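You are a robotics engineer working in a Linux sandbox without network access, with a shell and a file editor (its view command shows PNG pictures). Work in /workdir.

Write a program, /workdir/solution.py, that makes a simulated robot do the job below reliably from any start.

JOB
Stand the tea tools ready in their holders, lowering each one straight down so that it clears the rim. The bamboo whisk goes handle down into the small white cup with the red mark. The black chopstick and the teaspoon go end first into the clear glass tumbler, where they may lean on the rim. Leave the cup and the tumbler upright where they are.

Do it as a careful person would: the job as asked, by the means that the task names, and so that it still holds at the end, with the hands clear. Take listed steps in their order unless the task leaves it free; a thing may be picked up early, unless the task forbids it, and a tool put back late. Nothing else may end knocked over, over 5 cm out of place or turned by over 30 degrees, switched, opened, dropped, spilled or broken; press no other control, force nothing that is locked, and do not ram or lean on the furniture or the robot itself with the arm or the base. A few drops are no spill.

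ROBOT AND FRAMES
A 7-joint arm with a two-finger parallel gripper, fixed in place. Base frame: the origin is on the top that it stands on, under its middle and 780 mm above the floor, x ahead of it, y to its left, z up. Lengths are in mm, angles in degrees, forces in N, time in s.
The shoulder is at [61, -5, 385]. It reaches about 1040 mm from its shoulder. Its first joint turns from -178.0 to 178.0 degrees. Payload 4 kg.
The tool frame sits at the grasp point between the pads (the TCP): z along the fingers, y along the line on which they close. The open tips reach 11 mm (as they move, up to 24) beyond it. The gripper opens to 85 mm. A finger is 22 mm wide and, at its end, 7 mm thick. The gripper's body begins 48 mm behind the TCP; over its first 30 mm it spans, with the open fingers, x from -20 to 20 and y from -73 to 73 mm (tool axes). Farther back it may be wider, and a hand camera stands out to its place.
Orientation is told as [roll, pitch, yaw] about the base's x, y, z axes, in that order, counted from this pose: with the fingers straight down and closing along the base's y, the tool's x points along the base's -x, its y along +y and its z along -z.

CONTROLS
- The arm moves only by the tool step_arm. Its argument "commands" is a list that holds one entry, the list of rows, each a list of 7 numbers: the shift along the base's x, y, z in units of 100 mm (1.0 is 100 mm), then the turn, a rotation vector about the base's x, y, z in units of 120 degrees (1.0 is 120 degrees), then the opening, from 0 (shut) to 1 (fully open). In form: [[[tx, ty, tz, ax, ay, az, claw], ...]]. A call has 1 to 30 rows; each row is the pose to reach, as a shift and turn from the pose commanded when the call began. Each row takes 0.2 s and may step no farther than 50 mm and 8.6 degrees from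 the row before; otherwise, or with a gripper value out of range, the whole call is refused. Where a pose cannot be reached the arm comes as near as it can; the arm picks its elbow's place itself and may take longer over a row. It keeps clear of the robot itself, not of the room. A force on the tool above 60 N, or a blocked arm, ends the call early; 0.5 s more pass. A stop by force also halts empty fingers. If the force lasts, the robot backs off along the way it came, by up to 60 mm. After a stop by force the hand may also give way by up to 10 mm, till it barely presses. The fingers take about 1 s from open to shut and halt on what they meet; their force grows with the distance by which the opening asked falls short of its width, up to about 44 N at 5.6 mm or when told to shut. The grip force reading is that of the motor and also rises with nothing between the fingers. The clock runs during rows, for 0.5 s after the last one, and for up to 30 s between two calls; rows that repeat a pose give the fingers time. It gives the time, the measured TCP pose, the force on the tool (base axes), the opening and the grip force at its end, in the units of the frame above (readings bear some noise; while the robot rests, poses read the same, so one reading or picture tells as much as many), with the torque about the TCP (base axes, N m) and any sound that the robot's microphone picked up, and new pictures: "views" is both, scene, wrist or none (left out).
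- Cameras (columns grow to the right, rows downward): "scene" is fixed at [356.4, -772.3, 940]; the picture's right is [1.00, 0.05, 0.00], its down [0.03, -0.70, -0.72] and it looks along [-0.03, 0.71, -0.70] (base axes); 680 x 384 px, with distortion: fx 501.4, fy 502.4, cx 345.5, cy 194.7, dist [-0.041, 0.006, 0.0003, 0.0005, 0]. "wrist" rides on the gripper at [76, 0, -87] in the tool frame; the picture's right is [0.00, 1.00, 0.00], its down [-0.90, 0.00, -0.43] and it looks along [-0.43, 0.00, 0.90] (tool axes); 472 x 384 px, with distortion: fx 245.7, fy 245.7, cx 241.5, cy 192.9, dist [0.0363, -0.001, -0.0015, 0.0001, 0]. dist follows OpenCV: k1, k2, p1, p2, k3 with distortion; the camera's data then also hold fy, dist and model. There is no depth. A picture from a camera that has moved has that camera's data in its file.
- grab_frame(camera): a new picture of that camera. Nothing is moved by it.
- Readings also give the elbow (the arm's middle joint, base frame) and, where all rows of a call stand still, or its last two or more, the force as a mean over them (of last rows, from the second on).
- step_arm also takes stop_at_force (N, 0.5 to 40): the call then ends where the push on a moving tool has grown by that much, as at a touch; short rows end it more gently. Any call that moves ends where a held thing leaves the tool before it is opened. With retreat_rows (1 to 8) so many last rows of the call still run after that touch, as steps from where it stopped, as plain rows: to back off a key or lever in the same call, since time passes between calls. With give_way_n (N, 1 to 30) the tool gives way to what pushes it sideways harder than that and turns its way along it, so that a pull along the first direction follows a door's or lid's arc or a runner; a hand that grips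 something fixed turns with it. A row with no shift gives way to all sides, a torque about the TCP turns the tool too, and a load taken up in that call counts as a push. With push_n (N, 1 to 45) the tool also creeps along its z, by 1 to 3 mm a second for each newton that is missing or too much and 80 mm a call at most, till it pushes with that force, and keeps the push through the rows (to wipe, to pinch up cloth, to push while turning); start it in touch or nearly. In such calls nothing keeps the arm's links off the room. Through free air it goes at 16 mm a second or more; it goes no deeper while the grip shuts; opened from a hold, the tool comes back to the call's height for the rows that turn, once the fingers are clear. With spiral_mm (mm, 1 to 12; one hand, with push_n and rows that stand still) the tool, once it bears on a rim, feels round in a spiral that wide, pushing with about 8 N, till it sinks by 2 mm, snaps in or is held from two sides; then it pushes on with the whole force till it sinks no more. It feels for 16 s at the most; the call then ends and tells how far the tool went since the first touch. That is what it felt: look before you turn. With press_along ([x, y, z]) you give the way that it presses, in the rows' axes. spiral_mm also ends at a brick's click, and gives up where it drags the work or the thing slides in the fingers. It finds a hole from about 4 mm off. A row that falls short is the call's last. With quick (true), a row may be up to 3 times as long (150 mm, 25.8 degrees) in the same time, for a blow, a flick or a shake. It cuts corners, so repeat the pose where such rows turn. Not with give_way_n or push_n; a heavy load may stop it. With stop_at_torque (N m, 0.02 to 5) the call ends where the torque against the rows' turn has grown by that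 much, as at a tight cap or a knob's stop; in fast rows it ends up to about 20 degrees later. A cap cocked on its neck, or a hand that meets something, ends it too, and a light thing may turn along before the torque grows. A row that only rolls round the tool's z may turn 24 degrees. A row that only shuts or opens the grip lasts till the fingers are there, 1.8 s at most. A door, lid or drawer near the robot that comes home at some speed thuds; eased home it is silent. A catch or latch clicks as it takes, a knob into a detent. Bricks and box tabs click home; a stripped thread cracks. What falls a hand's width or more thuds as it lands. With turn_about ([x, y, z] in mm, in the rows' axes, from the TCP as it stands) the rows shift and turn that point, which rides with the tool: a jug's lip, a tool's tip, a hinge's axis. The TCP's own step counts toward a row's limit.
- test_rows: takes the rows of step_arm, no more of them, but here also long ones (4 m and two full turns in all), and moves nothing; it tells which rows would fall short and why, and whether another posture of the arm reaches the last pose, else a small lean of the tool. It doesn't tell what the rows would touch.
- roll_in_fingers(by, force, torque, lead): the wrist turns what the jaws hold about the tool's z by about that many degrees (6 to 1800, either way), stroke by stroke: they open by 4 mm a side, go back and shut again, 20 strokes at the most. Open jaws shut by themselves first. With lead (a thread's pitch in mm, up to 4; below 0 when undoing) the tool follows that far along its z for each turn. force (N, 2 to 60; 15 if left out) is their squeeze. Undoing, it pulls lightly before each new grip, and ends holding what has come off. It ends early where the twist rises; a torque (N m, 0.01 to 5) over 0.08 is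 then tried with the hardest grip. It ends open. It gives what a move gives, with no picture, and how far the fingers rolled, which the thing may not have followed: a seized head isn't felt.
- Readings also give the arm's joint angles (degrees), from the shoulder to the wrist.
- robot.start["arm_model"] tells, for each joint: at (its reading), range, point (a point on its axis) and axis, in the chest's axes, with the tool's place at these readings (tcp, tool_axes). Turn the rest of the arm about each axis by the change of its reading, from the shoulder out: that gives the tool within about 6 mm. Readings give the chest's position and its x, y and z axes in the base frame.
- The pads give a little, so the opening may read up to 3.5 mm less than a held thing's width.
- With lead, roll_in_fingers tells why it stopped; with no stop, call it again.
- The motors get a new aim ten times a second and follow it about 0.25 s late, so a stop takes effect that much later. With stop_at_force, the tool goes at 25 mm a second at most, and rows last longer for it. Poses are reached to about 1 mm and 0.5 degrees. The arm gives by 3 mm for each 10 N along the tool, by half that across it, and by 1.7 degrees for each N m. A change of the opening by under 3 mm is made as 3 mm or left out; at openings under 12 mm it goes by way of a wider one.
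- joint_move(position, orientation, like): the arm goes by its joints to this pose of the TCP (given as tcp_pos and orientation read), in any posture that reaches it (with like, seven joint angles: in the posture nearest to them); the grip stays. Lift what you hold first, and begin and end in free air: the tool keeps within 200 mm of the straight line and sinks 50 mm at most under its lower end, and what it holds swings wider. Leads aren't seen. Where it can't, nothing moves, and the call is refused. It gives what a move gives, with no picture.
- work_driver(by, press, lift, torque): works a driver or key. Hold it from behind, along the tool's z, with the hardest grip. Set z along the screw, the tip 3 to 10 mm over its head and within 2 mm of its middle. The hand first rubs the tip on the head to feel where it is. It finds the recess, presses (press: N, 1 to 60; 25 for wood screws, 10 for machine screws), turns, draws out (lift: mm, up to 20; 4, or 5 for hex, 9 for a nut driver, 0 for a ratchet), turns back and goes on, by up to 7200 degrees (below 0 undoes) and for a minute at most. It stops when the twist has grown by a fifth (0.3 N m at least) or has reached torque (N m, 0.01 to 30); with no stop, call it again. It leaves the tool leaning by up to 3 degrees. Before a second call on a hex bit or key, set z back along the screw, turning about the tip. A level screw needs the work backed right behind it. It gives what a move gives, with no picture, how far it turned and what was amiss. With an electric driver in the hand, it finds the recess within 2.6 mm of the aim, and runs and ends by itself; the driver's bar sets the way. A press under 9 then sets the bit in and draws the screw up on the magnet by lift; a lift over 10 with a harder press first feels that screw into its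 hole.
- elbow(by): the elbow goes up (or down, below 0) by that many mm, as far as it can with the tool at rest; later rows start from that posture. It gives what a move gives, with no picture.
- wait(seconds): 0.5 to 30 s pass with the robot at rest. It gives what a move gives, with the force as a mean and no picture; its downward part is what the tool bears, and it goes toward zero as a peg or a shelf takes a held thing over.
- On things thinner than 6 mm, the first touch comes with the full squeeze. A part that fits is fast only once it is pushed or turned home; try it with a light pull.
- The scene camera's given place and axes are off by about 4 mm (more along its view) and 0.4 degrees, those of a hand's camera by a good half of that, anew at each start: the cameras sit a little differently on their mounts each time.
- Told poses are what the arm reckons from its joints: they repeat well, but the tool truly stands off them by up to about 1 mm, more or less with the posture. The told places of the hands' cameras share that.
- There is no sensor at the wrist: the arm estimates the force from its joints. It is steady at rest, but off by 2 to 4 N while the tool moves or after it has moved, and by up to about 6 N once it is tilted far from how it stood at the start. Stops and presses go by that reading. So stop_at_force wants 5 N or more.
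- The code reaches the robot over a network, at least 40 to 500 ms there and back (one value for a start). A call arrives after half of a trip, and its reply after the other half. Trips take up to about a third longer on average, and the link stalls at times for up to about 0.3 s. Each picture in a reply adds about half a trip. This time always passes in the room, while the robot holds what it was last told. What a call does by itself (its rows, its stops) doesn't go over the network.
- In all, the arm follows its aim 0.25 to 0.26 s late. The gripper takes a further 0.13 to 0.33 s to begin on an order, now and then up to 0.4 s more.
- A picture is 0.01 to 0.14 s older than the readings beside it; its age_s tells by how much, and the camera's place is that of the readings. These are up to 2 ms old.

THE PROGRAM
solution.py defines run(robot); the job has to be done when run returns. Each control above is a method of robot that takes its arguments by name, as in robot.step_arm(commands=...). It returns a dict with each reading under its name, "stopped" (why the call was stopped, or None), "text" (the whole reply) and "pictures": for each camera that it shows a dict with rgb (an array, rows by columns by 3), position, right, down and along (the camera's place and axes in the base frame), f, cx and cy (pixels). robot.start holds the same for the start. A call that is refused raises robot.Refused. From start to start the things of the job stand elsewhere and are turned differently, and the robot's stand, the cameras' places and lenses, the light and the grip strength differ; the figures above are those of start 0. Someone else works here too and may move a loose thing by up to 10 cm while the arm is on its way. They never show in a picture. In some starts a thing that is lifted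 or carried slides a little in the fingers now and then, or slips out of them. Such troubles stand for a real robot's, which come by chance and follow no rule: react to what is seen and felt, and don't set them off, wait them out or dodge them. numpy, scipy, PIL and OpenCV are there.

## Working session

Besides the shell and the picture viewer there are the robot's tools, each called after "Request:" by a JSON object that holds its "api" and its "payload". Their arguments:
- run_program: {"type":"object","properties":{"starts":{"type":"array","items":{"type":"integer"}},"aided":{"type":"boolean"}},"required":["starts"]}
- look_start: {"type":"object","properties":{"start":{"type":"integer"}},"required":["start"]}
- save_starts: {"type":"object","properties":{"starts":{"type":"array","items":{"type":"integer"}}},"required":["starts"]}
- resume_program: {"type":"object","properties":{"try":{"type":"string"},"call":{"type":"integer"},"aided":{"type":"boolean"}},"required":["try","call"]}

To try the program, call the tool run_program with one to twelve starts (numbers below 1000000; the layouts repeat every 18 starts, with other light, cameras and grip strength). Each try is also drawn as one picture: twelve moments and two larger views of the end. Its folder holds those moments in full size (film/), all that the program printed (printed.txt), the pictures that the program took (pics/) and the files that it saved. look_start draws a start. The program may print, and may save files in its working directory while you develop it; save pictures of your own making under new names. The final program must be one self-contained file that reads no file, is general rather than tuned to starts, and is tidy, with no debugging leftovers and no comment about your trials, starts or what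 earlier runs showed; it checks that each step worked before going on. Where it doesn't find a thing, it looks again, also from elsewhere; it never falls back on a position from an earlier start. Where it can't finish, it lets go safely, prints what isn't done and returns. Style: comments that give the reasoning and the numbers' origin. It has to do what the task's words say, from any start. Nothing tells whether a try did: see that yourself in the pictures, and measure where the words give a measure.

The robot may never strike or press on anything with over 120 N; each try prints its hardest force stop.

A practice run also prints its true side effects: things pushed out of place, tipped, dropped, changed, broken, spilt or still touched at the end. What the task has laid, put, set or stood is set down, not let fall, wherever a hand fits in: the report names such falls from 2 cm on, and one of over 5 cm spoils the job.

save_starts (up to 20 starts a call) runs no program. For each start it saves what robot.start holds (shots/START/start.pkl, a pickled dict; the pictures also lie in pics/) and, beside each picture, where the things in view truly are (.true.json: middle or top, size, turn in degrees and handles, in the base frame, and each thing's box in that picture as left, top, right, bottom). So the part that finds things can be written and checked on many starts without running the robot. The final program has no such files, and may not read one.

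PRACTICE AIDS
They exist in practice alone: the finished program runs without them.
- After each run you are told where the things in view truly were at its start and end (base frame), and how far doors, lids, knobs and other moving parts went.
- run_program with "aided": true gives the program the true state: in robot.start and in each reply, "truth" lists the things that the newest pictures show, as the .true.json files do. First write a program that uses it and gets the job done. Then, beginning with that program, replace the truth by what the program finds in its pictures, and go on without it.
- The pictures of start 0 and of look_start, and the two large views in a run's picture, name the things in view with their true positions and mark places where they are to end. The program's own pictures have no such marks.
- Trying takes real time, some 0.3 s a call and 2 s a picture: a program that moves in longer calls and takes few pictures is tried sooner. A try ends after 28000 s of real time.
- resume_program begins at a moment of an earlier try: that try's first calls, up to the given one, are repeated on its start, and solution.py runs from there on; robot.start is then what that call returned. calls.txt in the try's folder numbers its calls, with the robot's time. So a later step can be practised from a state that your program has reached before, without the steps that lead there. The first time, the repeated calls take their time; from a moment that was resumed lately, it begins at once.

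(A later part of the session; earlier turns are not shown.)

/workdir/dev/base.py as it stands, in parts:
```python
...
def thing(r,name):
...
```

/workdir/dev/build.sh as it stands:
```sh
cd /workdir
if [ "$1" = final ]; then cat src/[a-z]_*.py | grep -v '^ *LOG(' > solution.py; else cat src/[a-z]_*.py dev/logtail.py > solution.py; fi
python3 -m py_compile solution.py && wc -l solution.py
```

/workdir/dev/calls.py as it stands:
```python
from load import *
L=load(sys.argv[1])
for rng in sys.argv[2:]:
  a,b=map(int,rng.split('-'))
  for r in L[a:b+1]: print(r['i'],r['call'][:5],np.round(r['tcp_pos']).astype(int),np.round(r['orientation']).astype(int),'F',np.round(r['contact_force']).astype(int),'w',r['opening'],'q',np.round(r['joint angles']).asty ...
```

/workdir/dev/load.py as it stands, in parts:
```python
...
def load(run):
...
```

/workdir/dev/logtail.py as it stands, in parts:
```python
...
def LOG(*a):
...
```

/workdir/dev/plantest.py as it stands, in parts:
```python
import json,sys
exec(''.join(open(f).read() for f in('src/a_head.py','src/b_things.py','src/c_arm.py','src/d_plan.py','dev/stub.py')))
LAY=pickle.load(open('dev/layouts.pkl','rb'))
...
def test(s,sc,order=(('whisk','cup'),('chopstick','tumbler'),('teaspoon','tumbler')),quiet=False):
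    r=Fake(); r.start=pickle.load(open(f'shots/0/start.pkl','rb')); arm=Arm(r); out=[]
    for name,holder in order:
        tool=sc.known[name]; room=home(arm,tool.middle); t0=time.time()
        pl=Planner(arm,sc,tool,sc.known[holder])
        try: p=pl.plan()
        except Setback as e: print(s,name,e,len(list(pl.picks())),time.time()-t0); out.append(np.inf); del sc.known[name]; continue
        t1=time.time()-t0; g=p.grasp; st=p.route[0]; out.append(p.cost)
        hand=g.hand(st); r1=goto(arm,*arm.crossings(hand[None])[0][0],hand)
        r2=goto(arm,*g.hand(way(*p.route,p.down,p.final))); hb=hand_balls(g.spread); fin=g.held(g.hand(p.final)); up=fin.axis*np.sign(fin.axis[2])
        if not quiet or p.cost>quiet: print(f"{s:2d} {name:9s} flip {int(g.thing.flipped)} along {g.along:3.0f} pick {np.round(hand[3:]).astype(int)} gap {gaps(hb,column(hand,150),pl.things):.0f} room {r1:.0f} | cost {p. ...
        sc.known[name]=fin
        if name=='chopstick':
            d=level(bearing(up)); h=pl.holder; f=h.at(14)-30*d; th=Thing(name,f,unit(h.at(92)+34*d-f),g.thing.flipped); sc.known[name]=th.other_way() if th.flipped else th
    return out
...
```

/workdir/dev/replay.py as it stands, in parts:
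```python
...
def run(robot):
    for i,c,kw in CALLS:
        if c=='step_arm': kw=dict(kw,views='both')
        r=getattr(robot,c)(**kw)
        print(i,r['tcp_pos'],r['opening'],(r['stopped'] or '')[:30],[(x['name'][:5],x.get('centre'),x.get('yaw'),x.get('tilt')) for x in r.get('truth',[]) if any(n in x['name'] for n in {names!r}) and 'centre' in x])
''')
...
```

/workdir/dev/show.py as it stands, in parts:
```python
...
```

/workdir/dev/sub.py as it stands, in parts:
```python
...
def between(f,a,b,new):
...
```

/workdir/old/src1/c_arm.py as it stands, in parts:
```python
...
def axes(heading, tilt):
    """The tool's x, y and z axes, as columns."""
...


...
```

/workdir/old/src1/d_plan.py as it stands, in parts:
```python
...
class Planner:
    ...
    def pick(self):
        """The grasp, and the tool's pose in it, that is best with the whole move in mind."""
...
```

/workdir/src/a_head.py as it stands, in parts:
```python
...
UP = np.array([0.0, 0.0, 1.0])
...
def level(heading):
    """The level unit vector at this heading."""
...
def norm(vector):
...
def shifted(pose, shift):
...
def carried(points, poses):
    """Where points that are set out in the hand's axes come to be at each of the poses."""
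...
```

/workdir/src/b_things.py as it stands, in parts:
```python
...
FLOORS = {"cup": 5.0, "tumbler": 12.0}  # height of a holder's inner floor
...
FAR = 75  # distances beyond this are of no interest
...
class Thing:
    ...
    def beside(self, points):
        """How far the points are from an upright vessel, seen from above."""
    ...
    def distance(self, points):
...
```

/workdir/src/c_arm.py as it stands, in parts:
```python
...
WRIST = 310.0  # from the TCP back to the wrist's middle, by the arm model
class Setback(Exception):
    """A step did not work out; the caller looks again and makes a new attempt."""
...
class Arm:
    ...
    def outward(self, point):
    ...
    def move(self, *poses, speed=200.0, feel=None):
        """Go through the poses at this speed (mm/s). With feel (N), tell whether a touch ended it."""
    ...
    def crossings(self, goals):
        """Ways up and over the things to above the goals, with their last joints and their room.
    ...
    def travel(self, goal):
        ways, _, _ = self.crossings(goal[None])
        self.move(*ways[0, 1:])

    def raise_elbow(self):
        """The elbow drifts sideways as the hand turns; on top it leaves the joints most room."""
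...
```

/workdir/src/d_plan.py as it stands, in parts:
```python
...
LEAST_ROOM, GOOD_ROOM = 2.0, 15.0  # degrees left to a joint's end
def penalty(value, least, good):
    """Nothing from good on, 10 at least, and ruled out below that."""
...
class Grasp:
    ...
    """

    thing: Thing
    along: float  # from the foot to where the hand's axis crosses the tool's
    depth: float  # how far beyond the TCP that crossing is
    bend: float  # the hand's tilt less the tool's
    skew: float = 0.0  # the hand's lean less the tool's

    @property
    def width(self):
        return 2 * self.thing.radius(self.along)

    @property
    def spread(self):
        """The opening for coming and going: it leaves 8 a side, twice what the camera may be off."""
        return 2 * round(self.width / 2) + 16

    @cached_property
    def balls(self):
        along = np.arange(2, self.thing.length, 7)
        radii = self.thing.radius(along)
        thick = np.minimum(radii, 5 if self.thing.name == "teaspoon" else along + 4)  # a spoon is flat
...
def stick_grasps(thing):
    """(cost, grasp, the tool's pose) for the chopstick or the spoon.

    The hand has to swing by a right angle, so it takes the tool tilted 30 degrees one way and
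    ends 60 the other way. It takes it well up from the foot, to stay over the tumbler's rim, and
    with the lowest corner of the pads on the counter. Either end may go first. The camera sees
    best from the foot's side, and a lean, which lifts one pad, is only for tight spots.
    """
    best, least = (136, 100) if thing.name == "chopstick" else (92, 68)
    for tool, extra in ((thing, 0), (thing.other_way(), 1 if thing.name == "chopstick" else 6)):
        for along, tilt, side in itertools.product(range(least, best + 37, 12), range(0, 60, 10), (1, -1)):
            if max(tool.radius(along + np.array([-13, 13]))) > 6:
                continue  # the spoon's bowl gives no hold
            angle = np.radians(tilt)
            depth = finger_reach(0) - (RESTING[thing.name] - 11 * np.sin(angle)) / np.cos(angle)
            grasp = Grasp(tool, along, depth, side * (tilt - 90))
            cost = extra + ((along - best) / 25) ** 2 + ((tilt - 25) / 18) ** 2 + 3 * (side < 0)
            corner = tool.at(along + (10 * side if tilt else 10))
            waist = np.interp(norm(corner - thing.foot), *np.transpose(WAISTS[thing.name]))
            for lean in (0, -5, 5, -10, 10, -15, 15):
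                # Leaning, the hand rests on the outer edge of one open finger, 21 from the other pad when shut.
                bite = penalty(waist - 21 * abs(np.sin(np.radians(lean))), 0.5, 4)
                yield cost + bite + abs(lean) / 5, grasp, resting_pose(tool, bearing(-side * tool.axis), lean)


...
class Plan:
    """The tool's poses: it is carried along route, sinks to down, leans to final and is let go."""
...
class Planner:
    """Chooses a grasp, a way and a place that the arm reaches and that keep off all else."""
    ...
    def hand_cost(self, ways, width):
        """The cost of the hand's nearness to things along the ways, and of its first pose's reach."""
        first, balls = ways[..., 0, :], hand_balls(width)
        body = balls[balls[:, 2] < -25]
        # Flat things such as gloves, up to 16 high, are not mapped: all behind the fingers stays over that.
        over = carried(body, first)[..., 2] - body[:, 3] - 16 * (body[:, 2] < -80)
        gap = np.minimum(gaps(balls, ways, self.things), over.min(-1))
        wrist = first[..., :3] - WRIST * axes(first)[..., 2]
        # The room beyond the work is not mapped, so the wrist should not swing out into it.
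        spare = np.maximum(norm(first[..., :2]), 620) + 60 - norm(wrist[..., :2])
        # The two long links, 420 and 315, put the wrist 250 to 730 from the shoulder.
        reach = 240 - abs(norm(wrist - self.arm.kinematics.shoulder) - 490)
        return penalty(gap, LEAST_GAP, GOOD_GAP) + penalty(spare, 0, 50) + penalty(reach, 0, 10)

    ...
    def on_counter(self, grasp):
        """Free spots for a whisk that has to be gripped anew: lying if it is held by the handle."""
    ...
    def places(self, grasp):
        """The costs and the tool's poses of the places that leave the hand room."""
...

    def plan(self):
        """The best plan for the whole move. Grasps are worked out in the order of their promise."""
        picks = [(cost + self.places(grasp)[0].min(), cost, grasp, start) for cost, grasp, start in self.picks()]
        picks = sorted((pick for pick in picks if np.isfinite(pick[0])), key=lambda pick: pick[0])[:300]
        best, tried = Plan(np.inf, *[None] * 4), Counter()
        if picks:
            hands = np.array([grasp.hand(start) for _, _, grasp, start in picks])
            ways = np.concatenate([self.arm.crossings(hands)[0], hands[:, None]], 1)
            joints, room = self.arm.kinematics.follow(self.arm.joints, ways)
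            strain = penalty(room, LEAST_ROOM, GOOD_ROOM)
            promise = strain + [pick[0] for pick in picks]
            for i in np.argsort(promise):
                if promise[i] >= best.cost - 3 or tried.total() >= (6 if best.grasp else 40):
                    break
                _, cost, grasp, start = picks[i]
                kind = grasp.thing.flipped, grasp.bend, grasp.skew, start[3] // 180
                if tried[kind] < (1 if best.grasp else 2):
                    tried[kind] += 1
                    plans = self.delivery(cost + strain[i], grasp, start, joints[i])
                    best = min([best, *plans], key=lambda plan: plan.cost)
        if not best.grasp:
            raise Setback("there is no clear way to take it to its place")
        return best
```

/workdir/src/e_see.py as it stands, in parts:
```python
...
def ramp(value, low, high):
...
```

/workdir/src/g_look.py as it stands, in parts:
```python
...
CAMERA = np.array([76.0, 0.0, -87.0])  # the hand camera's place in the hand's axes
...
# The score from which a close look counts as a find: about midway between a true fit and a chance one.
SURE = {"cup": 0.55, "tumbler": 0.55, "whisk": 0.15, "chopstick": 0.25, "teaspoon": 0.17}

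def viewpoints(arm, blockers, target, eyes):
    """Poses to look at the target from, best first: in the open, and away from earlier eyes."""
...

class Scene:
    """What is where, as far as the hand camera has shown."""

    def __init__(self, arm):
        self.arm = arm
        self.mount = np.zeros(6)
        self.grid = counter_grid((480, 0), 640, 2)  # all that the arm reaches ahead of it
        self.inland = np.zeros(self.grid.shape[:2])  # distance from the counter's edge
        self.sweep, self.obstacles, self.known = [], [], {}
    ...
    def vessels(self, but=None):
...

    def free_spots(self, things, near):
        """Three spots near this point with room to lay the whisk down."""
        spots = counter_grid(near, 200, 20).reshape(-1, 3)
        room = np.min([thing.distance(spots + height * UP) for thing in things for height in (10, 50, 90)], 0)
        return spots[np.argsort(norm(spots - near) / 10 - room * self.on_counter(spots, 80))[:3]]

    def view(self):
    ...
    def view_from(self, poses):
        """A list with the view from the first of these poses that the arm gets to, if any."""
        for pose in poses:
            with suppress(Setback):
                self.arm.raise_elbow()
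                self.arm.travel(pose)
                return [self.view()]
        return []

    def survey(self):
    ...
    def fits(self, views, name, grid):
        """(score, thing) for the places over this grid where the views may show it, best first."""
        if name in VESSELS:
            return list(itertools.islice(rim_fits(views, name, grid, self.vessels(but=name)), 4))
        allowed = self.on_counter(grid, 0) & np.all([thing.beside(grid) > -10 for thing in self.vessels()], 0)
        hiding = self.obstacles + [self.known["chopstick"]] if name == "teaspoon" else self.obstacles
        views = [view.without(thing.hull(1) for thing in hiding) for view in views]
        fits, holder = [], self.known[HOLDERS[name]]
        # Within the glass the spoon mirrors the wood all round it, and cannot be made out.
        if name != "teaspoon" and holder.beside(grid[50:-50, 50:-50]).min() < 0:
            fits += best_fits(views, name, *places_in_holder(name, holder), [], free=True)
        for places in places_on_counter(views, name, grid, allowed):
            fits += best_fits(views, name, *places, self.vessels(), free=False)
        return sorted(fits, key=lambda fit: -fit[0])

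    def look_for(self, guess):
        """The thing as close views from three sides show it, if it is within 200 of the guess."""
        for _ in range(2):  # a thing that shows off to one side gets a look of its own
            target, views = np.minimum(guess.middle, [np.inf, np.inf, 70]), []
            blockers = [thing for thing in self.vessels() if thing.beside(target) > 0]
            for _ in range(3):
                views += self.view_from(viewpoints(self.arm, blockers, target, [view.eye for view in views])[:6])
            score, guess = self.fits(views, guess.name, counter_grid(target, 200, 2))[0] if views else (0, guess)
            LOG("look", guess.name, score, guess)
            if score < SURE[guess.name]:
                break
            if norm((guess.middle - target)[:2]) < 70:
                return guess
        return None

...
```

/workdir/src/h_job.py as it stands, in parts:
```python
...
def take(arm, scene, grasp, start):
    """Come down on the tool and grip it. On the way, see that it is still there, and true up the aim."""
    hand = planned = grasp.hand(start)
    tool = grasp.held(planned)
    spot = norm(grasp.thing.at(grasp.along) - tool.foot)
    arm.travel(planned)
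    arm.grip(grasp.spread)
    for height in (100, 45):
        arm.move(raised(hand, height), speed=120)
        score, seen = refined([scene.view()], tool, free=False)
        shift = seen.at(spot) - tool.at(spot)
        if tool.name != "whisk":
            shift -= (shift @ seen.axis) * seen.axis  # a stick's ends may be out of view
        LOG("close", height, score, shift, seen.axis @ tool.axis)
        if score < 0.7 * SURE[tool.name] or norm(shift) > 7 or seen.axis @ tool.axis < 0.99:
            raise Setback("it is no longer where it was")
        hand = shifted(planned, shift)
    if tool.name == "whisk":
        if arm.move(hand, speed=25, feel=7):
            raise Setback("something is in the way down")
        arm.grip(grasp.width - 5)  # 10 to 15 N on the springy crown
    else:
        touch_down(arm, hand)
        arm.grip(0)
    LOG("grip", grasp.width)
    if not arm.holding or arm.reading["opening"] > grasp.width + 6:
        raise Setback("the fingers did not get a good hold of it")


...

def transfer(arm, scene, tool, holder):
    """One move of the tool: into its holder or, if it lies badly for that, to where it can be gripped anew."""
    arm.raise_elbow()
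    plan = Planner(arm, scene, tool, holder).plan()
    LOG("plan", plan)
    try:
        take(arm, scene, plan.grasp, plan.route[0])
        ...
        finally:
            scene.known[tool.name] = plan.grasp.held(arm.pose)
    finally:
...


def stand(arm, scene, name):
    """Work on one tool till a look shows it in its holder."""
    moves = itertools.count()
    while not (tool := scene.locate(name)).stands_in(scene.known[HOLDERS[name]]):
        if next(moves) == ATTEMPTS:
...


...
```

```bash
cd /workdir; export OMP_NUM_THREADS=1 OPENBLAS_NUM_THREADS=1; cat > /tmp/e1.py <<'EOF'
import sys; sys.path.insert(0,'dev'); from sub import *
# along shift
between('h_job.py','''        if tool.name != "whisk":
            shift -=''','''    if tool.name == "whisk":
        if arm.move''','''        slide = 0 if tool.name == "whisk" else shift @ seen.axis  # one view is vague along a stick
        shift -= slide * seen.axis
        LOG("close", height, score, shift, slide, seen.axis @ tool.axis)
        if score < AS_EXPECTED * SURE[tool.name] or norm(shift) > 7 or abs(slide) > 20 or seen.axis @ tool.axis < 0.99:
            raise Setback("it is no longer where it was")
        hand = shifted(planned, shift)
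''')
# failed grasps
sub('h_job.py','''def transfer(arm, scene, tool, holder):
    """One move of the tool: into its holder or, if it lies badly for that, to where it can be gripped anew."""
    arm.raise_elbow()
    plan = Planner(arm, scene, tool, holder).plan()
''','''def transfer(arm, scene, plan, holder):
    """One move of a tool: into its holder or, if it lies badly for that, to where it can be gripped anew."""
''')
sub('h_job.py','scene.known[tool.name] = plan.grasp.held','scene.known[plan.grasp.thing.name] = plan.grasp.held')
sub('h_job.py','''    moves = itertools.count()
''','''    moves, tried = itertools.count(), Counter()
''')
sub('h_job.py','''            transfer(arm, scene, tool, holder)
''','''            arm.raise_elbow()
            plan = Planner(arm, scene, tool, holder).plan(tried)
            tried[plan.grasp.kind] += 1
            transfer(arm, scene, plan, holder)
''')
sub('d_plan.py','''    @property
    def width(self):''','''    @property
    def kind(self):
        return self.thing.flipped, round(self.bend), self.skew

    @property
    def width(self):''')
between('d_plan.py','    def plan(self):','''        if picks:''','''    def plan(self, tried):
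        """The best plan for the whole move. Kinds of grasp that were tried before cost more, so as not to fail alike.

        Grasps are worked out in full only in the order of their promise, and till no better one is in sight.
        """
        picks = [(cost + 3 * tried[grasp.kind], grasp, start) for cost, grasp, start in self.picks()]
        picks = [(cost + self.places(grasp)[0].min(), cost, grasp, start) for cost, grasp, start in picks]
        picks = sorted((pick for pick in picks if np.isfinite(pick[0])), key=lambda pick: pick[0])[:300]
        best, weighed = Plan(np.inf, *[None] * 4), Counter()
''')
sub('d_plan.py','tried.total()','weighed.total()')
sub('d_plan.py','''                kind = grasp.thing.flipped, grasp.bend, grasp.skew, start[3] // 180
                if tried[kind] < (1 if best.grasp else 2):
                    tried[kind] += 1
''','''                kind = grasp.kind, start[3] // 180
                if weighed[kind] < (1 if best.grasp else 2):
                    weighed[kind] += 1
''')
sub('d_plan.py','abs(lean) / 5, grasp','abs(lean) / 1.5, grasp')
sub('d_plan.py','620) + 60','600) + 60')
# work area
between('g_look.py','SURE = {','class Scene','''SURE = {"cup": 0.55, "tumbler": 0.55, "whisk": 0.16, "chopstick": 0.25, "teaspoon": 0.18}
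AS_EXPECTED = 0.6  # the share of it that will do right where the thing is expected, as chance seldom hits that


''')
sub('g_look.py','''    def free_spots(''','''    def off_work(self, points):
        """How far the points are from the line between the two holders."""
        one, other = (self.known[name].foot[:2] for name in FLOORS)
        offset, line = points[..., :2] - one, other - one
        return norm(offset - ramp(offset @ line, 0, line @ line)[..., None] * line)

    def free_spots(''')
sub('g_look.py','''    def look_for(''','''    def viewpoints(self, target, eyes):
        """Poses to look at the target from, best first: in the open, and away from earlier eyes."""
        arm = self.arm
        around, out, turn, tilt = np.array(list(itertools.product(
            range(0, 360, 30), (110, 190), range(-80, 81, 40), (0, 25)))).T
        eye = target * [1, 1, 0] + out[:, None] * level(around) + 360 * UP
        poses = np.c_[eye, arm.outward(eye) + turn, tilt, 0 * tilt]
        poses = shifted(poses, -axes(poses) @ CAMERA)
        # The picture's middle, above the fingers, lies from 0 to 32 degrees back and 22 aside.
        ahead, aside, depth = np.einsum("nij,ni->jn", axes(poses), target - eye)
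        framed = (ahead < 0.02 * depth) & (ahead > -0.62 * depth) & (abs(aside) < 0.4 * depth)
        # Walls are not mapped, so the hand stays where the sweep goes or over the work itself.
        parts = carried(np.array([0 * UP, CAMERA, -WRIST * UP]), poses)
        framed &= np.all((norm(parts[..., :2]) < 580) | (self.off_work(parts) < 130), 1)
        poses, eye, out = poses[framed], eye[framed], out[framed]
        if not framed.any():
            return poses
        sights, blockers = np.linspace(target, eye, 30), [thing for thing in self.vessels() if thing.beside(target) > 0]
        clear = np.min([np.full(len(eye), FAR)] + [thing.distance(sights).min(0) for thing in blockers], 0)
        apart = np.min([np.full(len(eye), 180)] + [norm(eye - earlier) for earlier in eyes], 0)
        costs = (penalty(clear, 0, 45) + penalty(apart, 0, 180) + out / 40 + abs(poses - arm.pose)[:, 3:].sum(1) / 100
                 + penalty(arm.crossings(poses)[2], LEAST_ROOM, GOOD_ROOM))
        return poses[np.argsort(costs)[:np.isfinite(costs).sum()]]

    def look_for(''')
sub('g_look.py','''            blockers = [thing for thing in self.vessels() if thing.beside(target) > 0]
            for _ in range(3):
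                views += self.view_from(viewpoints(self.arm, blockers, target, [view.eye for view in views])[:6])
''','''            for _ in range(3):
                views += self.view_from(self.viewpoints(target, [view.eye for view in views])[:6])
''')
sub('g_look.py','''            if score < SURE[guess.name]:
''','''            expected = self.known[guess.name]
            agrees = norm(guess.middle - expected.middle) < 10 and guess.axis @ expected.axis > 0.98
            if score < SURE[guess.name] * (AS_EXPECTED if agrees else 1):
''')
sub('g_look.py','''        allowed = self.on_counter(grid, 0) & np.all([thing.beside(grid) > -10 for thing in self.vessels()], 0)
''','''        allowed = np.all([self.on_counter(grid, 0), self.off_work(grid) < 300,
                          *[thing.beside(grid) > -10 for thing in self.vessels()]], 0)
''')
sub('c_arm.py','''        ways, _, _ = self.crossings(goal[None])
        self.move(*ways[0, 1:])
''','''        """Go to above the goal. If something stops the hand, it draws back to where it was free."""
        _, start, *onward = self.crossings(goal[None])[0][0]
        try:
            self.move(start, *onward)
        except Setback:
            self.move(start)
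            raise
''')
EOF
python3 /tmp/e1.py; sed -i 's/p=pl.plan()/p=pl.plan(Counter())/' dev/plantest.py; sh dev/build.sh; python3 dev/plantest.py 4 5 13 | cut -c1-150
```

```text
1369 solution.py
 4 whisk     flip 0 along  95 pick [-40   0   0] gap 24 room 33 | cost 2.7 h -45 off 0 toolgap 47 lean 0>-0 top 89 gap 22,25,25 room 26 t 0.5
 4 chopstick flip 0 along 148 pick [78 30  0] gap 25 room 12 | cost 7.2 h 30 off 9 toolgap 72 lean 35>120 top 136 gap 25,25,25 room 12 t 2.5
 4 teaspoon  flip 0 along 104 pick [  0 -20   0] gap 16 room 36 | cost 9.8 h 30 off 17 toolgap 10 lean 10>30 top 136 gap 25,20,12 room 28 t 2.1
 5 whisk     flip 0 along  95 pick [ 0 10  0] gap 21 room 24 | cost 2.9 h 0 off 0 toolgap 47 lean 0>0 top 89 gap 20,25,25 room 24 t 0.4
 5 chopstick flip 0 along 160 pick [-135   30    0] gap 19 room 15 | cost 4.1 h -120 off 9 toolgap 72 lean 35>150 top 116 gap 25,25,25 room 15 t 2.3
 5 teaspoon  flip 0 along  92 pick [135 -30  10] gap 8 room 6 | cost 34.4 h 60 off 17 toolgap 10 lean 0>0 top 136 gap 25,16,16 room 6 t 1.7
13 whisk     flip 0 along  95 pick [20 40 17] gap 25 room 41 | cost 15.2 h -45 off 0 toolgap 30 lean 0>-0 top 169 gap 15,17,17 room 14 t 0.4
13 chopstick flip 1 along 124 pick [135  30   0] gap 23 room 26 | cost 5.9 h 105 off 9 toolgap 72 lean 35>180 top 136 gap 25,25,17 room 29 t 2.5
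13 teaspoon  flip 1 along  80 pick [-25  50   0] gap 13 room 29 | cost 17.7 h -105 off 17 toolgap 9 lean 0>-0 top 116 gap 25,14,14 room 23 t 2.3
```

Request:
{"api": "run_program", "payload": {"starts": [49,58,61,63], "aided": true}}

```text
start 49: the program ran to its end; ended at 346 s after 285 calls; force stops 0; side effects: none; picture: runs/013_start49/film.png
truly, at the start (base frame, mm): bamboo whisk middle [673.0, 214.0, 54.0], turned 53.0 degrees; sake cup top [746.0, 419.0, 5.0], turned -32.0 degrees; teaspoon middle [583.0, 185.0, 7.0], turned 155.0 degrees; tumbler top [469.0, 109.0, 12.0], turned -7.0 degrees; chopstick middle [424.0, 33.0, 4.0], turned -45.0 degrees; tumbler middle [470.0, 109.0, 46.0], turned -7.0 degrees; plastic cup middle [715.0, 317.0, 146.0], turned -135.0 degrees; plastic cup middle [715.0, 317.0, 141.0], turned -135.0 degrees; plastic cup middle [715.0, 317.0, 136.0], turned -135.0 degrees; plastic cup middle [715.0, 317.0, 131.0], turned -135.0 degrees; plastic cup middle [715.0, 317.0, 126.0], turned -135.0 degrees; plastic cup middle [715.0, 317.0, 121.0], turned -135.0 degrees; plastic cup middle [715.0, 317.0, 116.0], turned -135.0 degrees; plastic cup middle [715.0, 317.0, 111.0], turned -135.0 degrees; plastic cup middle [715.0, 317.0, 106.0], turned -135.0 degrees; plastic cup middle [715.0, 317.0, 101.0], turned -135.0 degrees
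truly, at the end (base frame, mm): bamboo whisk middle [747.0, 418.0, 59.0], turned -13.0 degrees; sake cup top [746.0, 419.0, 5.0], turned -32.0 degrees; teaspoon middle [469.0, 96.0, 67.0], turned 88.0 degrees; tumbler top [470.0, 109.0, 12.0], turned -7.0 degrees; chopstick middle [428.0, 101.0, 104.0], turned -175.0 degrees; tumbler middle [470.0, 109.0, 46.0], turned -7.0 degrees; plastic glove middle [337.0, -99.0, 2.0], its own corners [[304.0, 18.0, 0.0], [194.0, -74.0, 0.0], [263.0, -199.0, 16.0], [457.0, -127.0, 10.0]], 100% lying open; plastic glove middle [336.0, -111.0, 0.0], its own corners [[282.0, 16.0, 0.0], [191.0, -98.0, 0.0], [268.0, -224.0, 1.0], [471.0, -182.0, 0.0]], 100% lying open; plastic cup middle [715.0, 317.0, 146.0], turned -135.0 degrees; plastic cup middle [715.0, 317.0, 141.0], turned -135.0 degrees; plastic cup middle [715.0, 317.0, 136.0], turned -135.0 degrees; plastic cup middle [715.0, 317.0, 131.0], turned -135.0 degrees; plastic cup middle [715.0, 317.0, 126.0], turned -135.0 degrees; plastic cup middle [715.0, 317.0, 121.0], turned -135.0 degrees; plastic cup middle [715.0, 317.0, 116.0], turned -135.0 degrees; plastic cup middle [715.0, 317.0, 111.0], turned -135.0 degrees
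truly, parts that move: kettle lid turns from 0 (shut) to 82 (open) degrees: -0 at the start, -0 to -0 on the way, -0 at the end; kettle switch turns from 0 (shut) to 14 (open) degrees: 0 at the start, 0 to 0 on the way, 0 at the end; kitchen scale tare button slides from 0 (shut) to 2 (open) mm: -0 at the start, -0 to -0 on the way, -0 at the end
The whisk stands in the cup.
The chopstick stands in the tumbler.
The teaspoon stands in the tumbler.

start 58: the program ran to its end; ended at 869 s after 650 calls; force stops 0; side effects: none; picture: runs/013_start58/film.png
truly, at the start (base frame, mm): bamboo whisk middle [382.0, -269.0, 54.0], turned 6.0 degrees; sake cup top [669.0, -316.0, 5.0], turned -93.0 degrees; teaspoon middle [320.0, -400.0, 7.0], turned 180.0 degrees; chopstick middle [133.0, -211.0, 4.0], turned 78.0 degrees; plastic cup middle [529.0, -282.0, 146.0], turned 180.0 degrees; plastic cup middle [529.0, -282.0, 141.0], turned 180.0 degrees; plastic cup middle [529.0, -282.0, 136.0], turned 180.0 degrees; plastic cup middle [529.0, -282.0, 131.0], turned 180.0 degrees; plastic cup middle [529.0, -282.0, 126.0], turned 180.0 degrees; plastic cup middle [529.0, -282.0, 121.0], turned 180.0 degrees; plastic cup middle [529.0, -282.0, 116.0], turned 180.0 degrees; plastic cup middle [529.0, -282.0, 111.0], turned 180.0 degrees; plastic cup middle [529.0, -282.0, 106.0], turned 180.0 degrees; plastic cup middle [529.0, -282.0, 101.0], turned 180.0 degrees; plastic cup middle [529.0, -282.0, 96.0], turned 180.0 degrees; plastic cup middle [529.0, -282.0, 92.0], turned 180.0 degrees
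truly, at the end (base frame, mm): bamboo whisk middle [654.0, -311.0, 56.0], turned 19.0 degrees; sake cup top [669.0, -317.0, 5.0], turned -94.0 degrees; teaspoon middle [272.0, -279.0, 68.0], turned -163.0 degrees; tumbler top [260.0, -286.0, 12.0], turned 174.0 degrees; chopstick middle [234.0, -253.0, 104.0], turned -61.0 degrees; tumbler middle [260.0, -286.0, 46.0], turned 174.0 degrees; plastic cup middle [529.0, -282.0, 146.0], turned 180.0 degrees; plastic cup middle [529.0, -282.0, 141.0], turned 180.0 degrees; plastic cup middle [529.0, -282.0, 136.0], turned 180.0 degrees; plastic cup middle [529.0, -282.0, 131.0], turned 180.0 degrees; plastic cup middle [529.0, -282.0, 126.0], turned 180.0 degrees; plastic cup middle [529.0, -282.0, 121.0], turned 180.0 degrees; plastic cup middle [529.0, -282.0, 116.0], turned 180.0 degrees; plastic cup middle [529.0, -282.0, 111.0], turned 180.0 degrees; plastic cup middle [529.0, -282.0, 106.0], turned 180.0 degrees; plastic cup middle [529.0, -282.0, 101.0], turned 180.0 degrees
truly, parts that move: kettle lid turns from 0 (shut) to 82 (open) degrees: -0 at the start, -0 to -0 on the way, -0 at the end; kettle switch turns from 0 (shut) to 14 (open) degrees: 0 at the start, 0 to 0 on the way, 0 at the end
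The whisk needs another attempt: there is no clear way to take it to its place.
The whisk needs another attempt: there is no clear way to take it to its place.
The whisk needs another attempt: there is no clear way to take it to its place.
The whisk needs another attempt: there is no clear way to take it to its place.
The whisk needs another attempt: there is no clear way to take it to its place.
The whisk needs another attempt: there is no clear way to take it to its place.
The whisk needs another attempt: there is no clear way to take it to its place.
The chopstick needs another attempt: the move ended early (stopped in row 3: the held thing left the tool; the commanded pose is now the measured one).
The teaspoon needs another attempt: the move ended early (stopped in row 7: the held thing left the tool; the commanded pose is now the measured one).
The whisk needs another attempt: there is no clear way to take it to its place.
The whisk needs another attempt: there is no clear way to take it to its place.
The whisk needs another attempt: there is no clear way to take it to its place.
The whisk needs another attempt: there is no clear way to take it to its place.
The whisk needs another attempt: there is no clear way to take it to its place.
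The whisk needs another attempt: there is no clear way to take it to its place.
The whisk needs another attempt: there is no clear way to take it to its place.
The whisk needs another attempt: there is no clear way to take it to its place.
NOT DONE: the whisk is not known to stand in the cup: 8 attempts did not get it there.
The chopstick stands in the tumbler.
The teaspoon stands in the tumbler.

start 61: the program ran to its end; ended at 489 s after 345 calls; force stops 0; side effects: none; picture: runs/013_start61/film.png
truly, at the start (base frame, mm): bamboo whisk middle [526.0, 109.0, 54.0], turned -101.0 degrees; sake cup top [649.0, 310.0, 5.0], turned -45.0 degrees; teaspoon middle [544.0, -21.0, 7.0], turned -135.0 degrees; chopstick middle [375.0, 7.0, 4.0], turned -135.0 degrees; plastic cup middle [609.0, 210.0, 146.0], turned -135.0 degrees; plastic cup middle [609.0, 210.0, 141.0], turned -135.0 degrees; plastic cup middle [609.0, 210.0, 136.0], turned -135.0 degrees; plastic cup middle [609.0, 210.0, 131.0], turned -135.0 degrees; plastic cup middle [609.0, 210.0, 126.0], turned -135.0 degrees; plastic cup middle [609.0, 210.0, 121.0], turned -135.0 degrees; plastic cup middle [609.0, 210.0, 116.0], turned -135.0 degrees; plastic cup middle [609.0, 210.0, 111.0], turned -135.0 degrees; plastic cup middle [609.0, 210.0, 106.0], turned -135.0 degrees; plastic cup middle [609.0, 210.0, 101.0], turned -135.0 degrees; plastic cup middle [609.0, 210.0, 96.0], turned -135.0 degrees; plastic cup middle [609.0, 210.0, 92.0], turned -135.0 degrees
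truly, at the end (base frame, mm): bamboo whisk middle [636.0, 312.0, 59.0], turned 129.0 degrees; sake cup top [645.0, 308.0, 5.0], turned -46.0 degrees; teaspoon middle [401.0, -117.0, 67.0], turned -127.0 degrees; tumbler top [392.0, -126.0, 12.0], turned 73.0 degrees; chopstick middle [358.0, -103.0, 103.0], turned -31.0 degrees; tumbler middle [392.0, -126.0, 46.0], turned 73.0 degrees; steel mixing bowl middle [613.0, -231.0, 49.0], turned -135.0 degrees; plastic glove middle [231.0, -205.0, 2.0], its own corners [[198.0, -88.0, 0.0], [88.0, -180.0, 0.0], [157.0, -305.0, 16.0], [351.0, -233.0, 10.0]], 100% lying open; plastic glove middle [230.0, -217.0, 0.0], its own corners [[176.0, -90.0, 0.0], [84.0, -204.0, 0.0], [162.0, -331.0, 1.0], [365.0, -288.0, 0.0]], 100% lying open; plastic glove middle [419.0, -437.0, 0.0], its own corners [[324.0, -304.0, 0.0], [258.0, -449.0, 1.0], [456.0, -580.0, 0.0], [583.0, -407.0, 0.0]], 100% lying open; small dish middle [669.0, 3.0, 12.0], turned -65.0 degrees; plastic glove middle [425.0, -438.0, 1.0], its own corners [[390.0, -299.0, 0.0], [272.0, -413.0, 1.0], [446.0, -579.0, 6.0], [580.0, -427.0, 6.0]], 100% lying open; small dish middle [734.0, -61.0, 12.0], turned -135.0 degrees; plastic cup middle [609.0, 210.0, 146.0], turned -135.0 degrees; plastic cup middle [609.0, 210.0, 141.0], turned -135.0 degrees; plastic cup middle [609.0, 210.0, 136.0], turned -135.0 degrees
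truly, parts that move: kettle switch turns from 0 (shut) to 14 (open) degrees: 0 at the start, 0 to 0 on the way, 0 at the end; kettle lid turns from 0 (shut) to 82 (open) degrees: -0 at the start, -0 to -0 on the way, -0 at the end
The whisk needs another attempt: the move ended early (out of reach).
The whisk stands in the cup.
The chopstick stands in the tumbler.
The teaspoon stands in the tumbler.

start 63: the program ran to its end; ended at 366 s after 283 calls; force stops 0; side effects: none; picture: runs/013_start63/film.png
truly, at the start (base frame, mm): bamboo whisk middle [491.0, 108.0, 54.0], turned -26.0 degrees; sake cup top [740.0, 213.0, 5.0], turned -145.0 degrees; teaspoon middle [502.0, -14.0, 7.0], turned -122.0 degrees; chopstick middle [339.0, -28.0, 4.0], turned -135.0 degrees; steel mixing bowl middle [578.0, -266.0, 49.0], turned -135.0 degrees; tumbler middle [405.0, -119.0, 46.0], turned 149.0 degrees; plastic glove middle [383.0, -472.0, 0.0], its own corners [[289.0, -340.0, 0.0], [223.0, -484.0, 1.0], [421.0, -616.0, 0.0], [548.0, -442.0, 0.0]], 100% lying open; plastic glove middle [390.0, -473.0, 1.0], its own corners [[354.0, -334.0, 0.0], [237.0, -448.0, 1.0], [411.0, -614.0, 6.0], [544.0, -462.0, 6.0]], 100% lying open; plastic glove middle [196.0, -241.0, 2.0], its own corners [[163.0, -123.0, 0.0], [53.0, -215.0, 0.0], [122.0, -340.0, 16.0], [316.0, -269.0, 10.0]], 100% lying open; plastic glove middle [195.0, -252.0, 0.0], its own corners [[141.0, -126.0, 0.0], [49.0, -239.0, 0.0], [126.0, -366.0, 1.0], [329.0, -324.0, 0.0]], 100% lying open; small dish middle [633.0, -33.0, 12.0], turned -65.0 degrees; small dish middle [698.0, -96.0, 12.0], turned -135.0 degrees
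truly, at the end (base frame, mm): bamboo whisk middle [742.0, 216.0, 59.0], turned -16.0 degrees; sake cup top [740.0, 213.0, 5.0], turned -145.0 degrees; teaspoon middle [409.0, -107.0, 67.0], turned -108.0 degrees; tumbler top [405.0, -119.0, 12.0], turned 149.0 degrees; chopstick middle [369.0, -98.0, 103.0], turned -27.0 degrees; tumbler middle [405.0, -119.0, 46.0], turned 149.0 degrees; plastic glove middle [196.0, -241.0, 2.0], its own corners [[163.0, -123.0, 0.0], [53.0, -215.0, 0.0], [122.0, -340.0, 16.0], [316.0, -269.0, 10.0]], 100% lying open; plastic glove middle [195.0, -252.0, 0.0], its own corners [[141.0, -126.0, 0.0], [49.0, -239.0, 0.0], [126.0, -366.0, 1.0], [329.0, -324.0, 0.0]], 100% lying open; steel mixing bowl middle [578.0, -266.0, 49.0], turned -135.0 degrees; plastic glove middle [383.0, -472.0, 0.0], its own corners [[289.0, -340.0, 0.0], [223.0, -484.0, 1.0], [421.0, -616.0, 0.0], [548.0, -442.0, 0.0]], 100% lying open; plastic glove middle [390.0, -473.0, 1.0], its own corners [[354.0, -334.0, 0.0], [237.0, -448.0, 1.0], [411.0, -614.0, 6.0], [544.0, -462.0, 6.0]], 100% lying open; small dish middle [633.0, -33.0, 12.0], turned -65.0 degrees
truly, parts that move: kettle lid turns from 0 (shut) to 82 (open) degrees: -0 at the start, -0 to -0 on the way, -0 at the end
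The whisk stands in the cup.
The chopstick stands in the tumbler.
The teaspoon stands in the tumbler.
```

```bash
cd /workdir; cat > dev/notes.sh <<'EOF'
# notes.sh run start from to
awk -v a=${3:-0} -v b=${4:-9999} '$1>=a && $1<=b' /workdir/runs/$(printf %03d $1)_start$2/notes.txt | grep -v -E ' above| placed| open|survey' | sed 's/ t[0-9]* / /; s/  */ /g' | cut -c1-130
EOF
sh dev/notes.sh 13 58 0 90; sh dev/notes.sh 13 58 190 400 | grep -v -E 'whisk|cup|no clear|tumbl'; echo; sh dev/notes.sh 13 61 0 125
```

```text
42 look whisk 0.48 <whisk 380,-269,54 t0 h-180>
49 look cup 0.86 <cup 668,-316,22 t0 h-180>
49 plan cost 2.7 flip 0 along 95 hand [-40. 0. 0.] to [ 668. -316. 105. -45. 0. 0.] final [0. 0.]
53 close 100 0.40 [-0.3 0.1 -0. ] 0 1.00
55 close 45 0.39 [-0.9 -0.2 -0. ] 0 1.00
57 grip 58.00 | w 57.0 F 0.2
62 touch 6.60 | w 55.6 F 2.1
73 look whisk 0.49 <whisk 654,-311,52 t30 h-12>
79 look cup 0.60 <cup 666,-316,22 t0 h-180>
79 SETBACK there is no clear way to take it to its place
85 look whisk 0.49 <whisk 653,-312,51 t31 h-13>
197 look chopstick 0.56 <chops 128,-213,3 t90 h78>
207 plan cost 3.7 flip 0 along 136 hand [78. 40. 0.] to [ 285. -272. 167. 30. -50. 0.] final [ -0. -35.]
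211 close 100 0.33 [-0.2 0.1 0. ] -0.60 1.00
213 close 45 0.36 [-0.1 0. 0. ] -4.77 1.00
215 touch 0.14 | w 22.4 F 2.1
217 grip 5.86 | w 5.6 F 1.3
222 touch 1.46 | w 5.6 F -0.5
237 look chopstick 0.54 <chops 235,-253,103 t38 h-60>
244 look teaspoon 0.42 <teasp 318,-401,6 t90 h-180>
250 plan cost 8.3 flip 0 along 104 hand [ 0. -20. 0.] to [ 248. -294. 123. 30. 70. 0.] final [0. 0.]
254 close 100 0.39 [-0. 0.7 0. ] -5.89 1.00
256 close 45 0.28 [0. 0.5 0. ] -8.44 1.00
258 touch -0.21 | w 24.1 F -0.2
260 grip 7.86 | w 8.4 F 0.7
262 SETBACK the move ended early (stopped in row 7: the held thing left 
272 look teaspoon 0.43 <teasp 386,-389,6 t90 h-174>
278 plan cost 14.5 flip 0 along 104 hand [-174. 10. 0.] to [ 249. -293. 119. -150. -80. 0.] final [16. -0.]
283 close 100 0.37 [ 0.2 -1.9 0. ] -0.88 1.00
285 close 45 0.35 [ 0.1 -1.5 -0. ] 0.11 1.00
287 touch 0.05 | w 23.4 F 1.7
289 grip 7.86 | w 8.8 F 1.3
294 touch 0.05 | w 8.8 F 0.8
308 look teaspoon 0.08 <teasp 188,-146,6 t90 h-91>

40 look whisk 0.41 <whisk 526,111,54 t0 h-180>
47 look cup 0.86 <cup 650,312,22 t0 h-180>
47 plan cost 6.9 flip 0 along 95 hand [-20. 20. 0.] to [649. 313. 105. -60. 20. 0.] final [0. 0.]
51 close 100 0.39 [-0.3 0.1 0. ] 0 1.00
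53 close 45 0.44 [-0.7 -0.4 -0. ] 0 1.00
55 grip 58.00 | w 57.0 F 0.7
60 SETBACK the move ended early (out of reach)
62 SETBACK the move ended early (out of reach)
66 touch 3.40 | w 56.3 F -0.8
78 look whisk 0.35 <whisk 660,318,52 t29 h-149>
84 look cup 0.65 <cup 648,312,22 t0 h-180>
85 plan cost 12.4 flip 0 along 95 hand [31. 0. 0.] to [647. 315. 105. -60. 29. 0.] final [0. 0.]
89 close 100 0.35 [ 0.7 1.6 -0. ] 0 1.00
91 close 45 0.59 [ 0.4 0.3 -0. ] 0 1.00
93 grip 58.00 | w 57.3 F 0.5
98 touch -2.25 | w 57.0 F 1.4
110 look whisk 0.39 <whisk 637,314,59 t1 h156>
118 look chopstick 0.54 <chops 377,11,3 t90 h-135>
```

```bash
cd /workdir/dev; python3 calls.py 13_61 55-69; python3 - <<'EOF'
from load import *
L=load('13_61'); print(L[60]['text'][:600]); print(len(L[60]['kw']['commands'][0]),L[60]['kw']['commands'][0][-1])
EOF
python3 calls.py 13_58 57-65 221-225; python3 show.py whisk 100 13_58:73 13_61:78 13_61:110 | cut -c1-150
```

```text
55 step_ [524 111 100] [  0  20 160] F [-1 -1  1] w 57.0 q [ 35  45  18 118  15   4 -58] el [308 164 683] 
56 step_ [524 111 130] [  0  20 160] F [-1  0 -1] w 57.0 q [ 34  40  17 118  15   8 -57] el [289 149 705] 
57 step_ [601 235 334] [  0  20 136] F [ 1  0 -1] w 56.3 q [ 42  38  15  70  11  68 -78] el [259 169 715] 
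58 step_ [649 314 169] [  0  20 120] F [ 1  0 -2] w 56.3 q [ 43  64  18  47   5  72 -96] el [342 255 565] 
59 step_ [650 313 115] [  0  20 120] F [ 0 -1  0] w 56.3 q [ 43  68  17  49   4  66 -98] el [350 263 539] 
60 step_ [651 314 104] [  0  20 120] F [0 0 5] w 56.3 q [ 43  69  18  49   4  65 -98] el [351 265 533] 
61 step_ [648 313 170] [  0  20 120] F [ 0 -1  0] w 56.3 q [ 43  64  18  48   4  71 -96] el [341 253 569] 
62 step_ [647 313 356] [  0  20 120] F [0 0 0] w 56.3 q [ 40  59  18  23   4 100 -90] el [340 229 599] 
63 step_ [648 313 259] [  0  20 120] F [-1 -1 -2] w 56.3 q [ 42  60  18  40   4  83 -93] el [333 241 596] 
64 step_ [648 313 159] [  0  20 120] F [ 0 -2 -1] w 56.3 q [ 43  65  18  47   4  71 -96] el [343 256 561] 
65 step_ [648 313 110] [  0  20 120] F [-2 -2 -1] w 56.3 q [ 43  69  18  48   3  66 -97] el [351 264 536] 
66 step_ [648 312 103] [  0  20 120] F [ 1  0 -1] w 56.3 q [ 43  69  18  49   3  66 -98] el [352 265 532] 14: the force on the tool changed by as much as was ask
67 step_ [648 312 103] [  0  20 120] F [ 1  0 -1] w 56.3 q [ 43  69  18  48   3  66 -98] el [352 265 532] 
68 step_ [648 312 104] [  0  20 120] F [ 1  1 -1] w 74.2 q [ 43  69  18  48   3  66 -98] el [352 265 532] 
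69 step_ [648 313 267] [  0  20 120] F [ 0  0 -2] w 74.2 q [ 42  59  19  39   4  84 -93] el [332 240 598] 
time: 133.9
tcp_pos: [650.7, 314.1, 103.6]
orientation: [-0.3, 20.2, 119.9]
contact_force: [0.2, 0.2, 4.6]
torque: [0.01, -0.03, 0.07]
opening: 56.3
gripper_force: 10.3
joint angles: [43.1, 69.1, 17.5, 48.8, 4.1, 65.1, -98.3]
elbow: [351.0, 264.9, 533.0]
joints allow a turn about the tool's z of: [90.0, -290.0]
chest position: [0.1, -0.0, 384.6]
chest axes: [[1.0, 0.0, 0.0001], [0.0, 1.0, 0.0001], [-0.0001, -0.0001, 1.0]]
20 [0.0, 0.0, -0.1583333333333333, 0.0, 0.0, 0.0, 0.6235294117647059]
57 step_ [ 379 -268  100] [  0   0 140] F [-1  0  0] w 57.0 q [-36  43   6 113 -10  25   9] el [ 289 -170  694] 
58 step_ [ 380 -269  130] [  0   0 140] F [-1  0  0] w 57.0 q [-35  39   8 112  -9  30   9] el [ 273 -155  713] 
59 step_ [ 616 -362  188] [  0   0 136] F [0 0 0] w 56.0 q [-29  60  11  48 -10  73  -6] el [ 376 -183  593] 
60 step_ [ 668 -316  169] [  0   0 135] F [0 1 0] w 56.0 q [-24  65  11  40 -10  75 -13] el [ 407 -162  560] 
61 step_ [ 668 -316  114] [  0   0 135] F [0 1 1] w 55.6 q [-24  69  11  42 -11  70 -13] el [ 416 -166  536] 
62 step_ [ 669 -316  112] [  0   0 135] F [-1  0  2] w 55.6 q [-24  69  11  42 -11  69 -13] el [ 417 -166  534] 9: the force on the tool changed by as much as was aske
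63 step_ [ 669 -316  112] [  0   0 135] F [-1  0  1] w 55.6 q [-24  69  11  42 -11  69 -13] el [ 417 -166  534] 
64 step_ [ 668 -316  112] [  0   0 135] F [0 0 2] w 74.5 q [-24  69  11  43 -11  69 -13] el [ 417 -166  534] 
65 step_ [ 667 -315  265] [  0   0 135] F [-1  0 -1] w 74.5 q [-25  62  11  30 -10  89 -14] el [ 394 -161  584] 
221 step_ [ 285 -272  177] [   0  -50 -150] F [-3  1 -1] w 5.6 q [-18  49   3 105  37  68  23] el [ 363 -103  658] 
222 step_ [ 285 -272  168] [   0  -50 -150] F [-2  1  0] w 5.6 q [-18  51   3 104  37  67  22] el [ 368 -105  652] 15: the force on the tool changed by as much as was ask
223 step_ [ 285 -272  168] [   0  -50 -150] F [-2  1 -1] w 5.6 q [-18  51   3 104  37  67  22] el [ 368 -105  652] 
224 step_ [ 245 -221  141] [ 48 -38 175] F [-3  0 -2] w 5.6 q [ 11  57  16 127  50  45 -36] el [409  64 611] 
225 step_ [ 245 -221  141] [ 48 -38 176] F [-3  0 -2] w 22.0 q [ 11  57  16 128  50  45 -36] el [409  65 611] 
13_58:73 {'centre': [654.0, -311.0, 56.0], 'size': [58.0, 58.0, 108.0], 'yaw': 19.0, 'tilt': 32, 'foot_top_z': [-10.0, 122.0]}
13_61:78 {'centre': [660.0, 317.0, 55.0], 'size': [58.0, 58.0, 108.0], 'yaw': -140.0, 'tilt': 32, 'foot_top_z': [-7.0, 118.0]}
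13_61:110 {'centre': [636.0, 312.0, 59.0], 'size': [58.0, 58.0, 108.0], 'yaw': 129.0, 'tilt': 0, 'foot_top_z': [5.0, 113.0]}
```

View /workdir/dev/v.png

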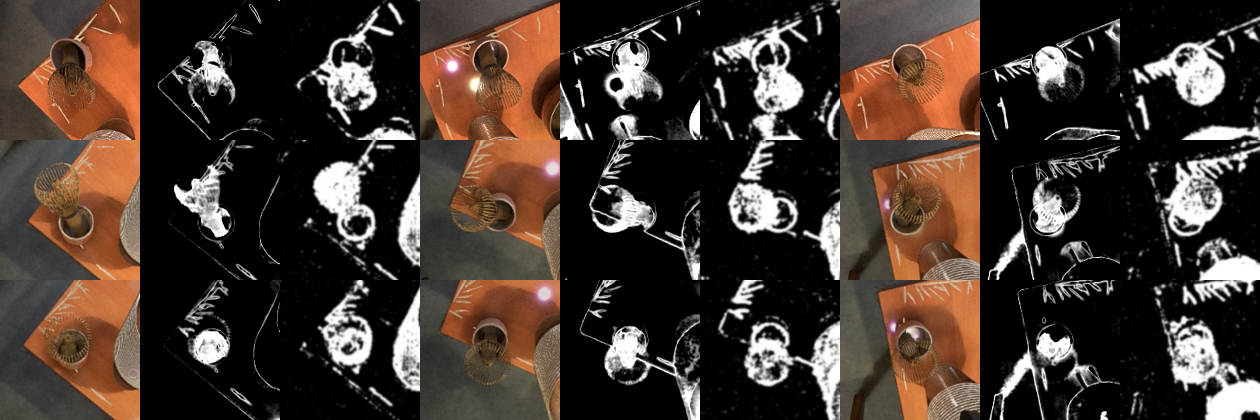

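```bash
cd /workdir/dev; python3 replay.py 13_58 57 65 whisk,cup; sed -i "s/and 'centre' in x/and 'centre' in x and 'plas' not in x['name']/" ../solution.py
```

```text
80 128.0 s step_arm
```

Request:
{"api": "resume_program", "payload": {"try": "013_start58", "call": 80, "aided": true}}

```text
start 58: the program ran to its end; ended at 150 s after 8 calls; force stops 0; side effects: none; picture: runs/014_start58/film.png
truly, at the start (base frame, mm): bamboo whisk middle [382.0, -269.0, 54.0], turned 6.0 degrees; sake cup top [669.0, -316.0, 5.0], turned -93.0 degrees; teaspoon middle [320.0, -400.0, 7.0], turned 180.0 degrees; chopstick middle [133.0, -211.0, 4.0], turned 78.0 degrees; plastic cup middle [529.0, -282.0, 146.0], turned 180.0 degrees; plastic cup middle [529.0, -282.0, 141.0], turned 180.0 degrees; plastic cup middle [529.0, -282.0, 136.0], turned 180.0 degrees; plastic cup middle [529.0, -282.0, 131.0], turned 180.0 degrees; plastic cup middle [529.0, -282.0, 126.0], turned 180.0 degrees; plastic cup middle [529.0, -282.0, 121.0], turned 180.0 degrees; plastic cup middle [529.0, -282.0, 116.0], turned 180.0 degrees; plastic cup middle [529.0, -282.0, 111.0], turned 180.0 degrees; plastic cup middle [529.0, -282.0, 106.0], turned 180.0 degrees; plastic cup middle [529.0, -282.0, 101.0], turned 180.0 degrees; plastic cup middle [529.0, -282.0, 96.0], turned 180.0 degrees; plastic cup middle [529.0, -282.0, 92.0], turned 180.0 degrees
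truly, at the end (base frame, mm): bamboo whisk middle [658.0, -329.0, 56.0], turned -2.0 degrees; sake cup top [669.0, -317.0, 5.0], turned -92.0 degrees; teaspoon middle [320.0, -400.0, 7.0], turned 180.0 degrees; chopstick middle [133.0, -211.0, 4.0], turned 78.0 degrees; plastic cup middle [529.0, -282.0, 146.0], turned 180.0 degrees; plastic cup middle [529.0, -282.0, 141.0], turned 180.0 degrees; plastic cup middle [529.0, -282.0, 136.0], turned 180.0 degrees; plastic cup middle [529.0, -282.0, 131.0], turned 180.0 degrees; plastic cup middle [529.0, -282.0, 126.0], turned 180.0 degrees; plastic cup middle [529.0, -282.0, 121.0], turned 180.0 degrees; plastic cup middle [529.0, -282.0, 116.0], turned 180.0 degrees; plastic cup middle [529.0, -282.0, 111.0], turned 180.0 degrees; plastic cup middle [529.0, -282.0, 106.0], turned 180.0 degrees; plastic cup middle [529.0, -282.0, 101.0], turned 180.0 degrees; plastic cup middle [529.0, -282.0, 96.0], turned 180.0 degrees; plastic cup middle [529.0, -282.0, 92.0], turned 180.0 degrees
58 [379.6, -268.9, 129.8] 57.0  [('bambo', [382.0, -270.0, 84.0], 6.0, 1)]
59 [615.9, -362.1, 188.9] 55.6  [('bambo', [624.0, -358.0, 148.0], 1.0, 11)]
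60 [668.3, -315.2, 169.0] 55.6  [('bambo', [676.0, -311.0, 128.0], 0.0, 11), ('small', [669.0, -316.0, 23.0], -93.0, 0)]
61 [667.9, -315.4, 115.1] 55.6  [('bambo', [678.0, -310.0, 77.0], -1.0, 16), ('small', [678.0, -308.0, 29.0], -90.0, 26)]
62 [668.6, -315.9, 111.7] 55.6 stopped in row 10: the force o [('bambo', [679.0, -310.0, 74.0], -1.0, 16), ('small', [679.0, -308.0, 29.0], -89.0, 28)]
63 [668.5, -316.0, 111.7] 55.6  [('bambo', [679.0, -310.0, 74.0], -1.0, 16), ('small', [679.0, -308.0, 29.0], -89.0, 28)]
64 [668.0, -315.0, 111.6] 74.5  [('bambo', [670.0, -318.0, 60.0], 1.0, 11), ('small', [669.0, -317.0, 23.0], -92.0, 0)]
65 [667.4, -315.8, 264.6] 74.5  [('bambo', [658.0, -329.0, 56.0], -2.0, 32)]
```

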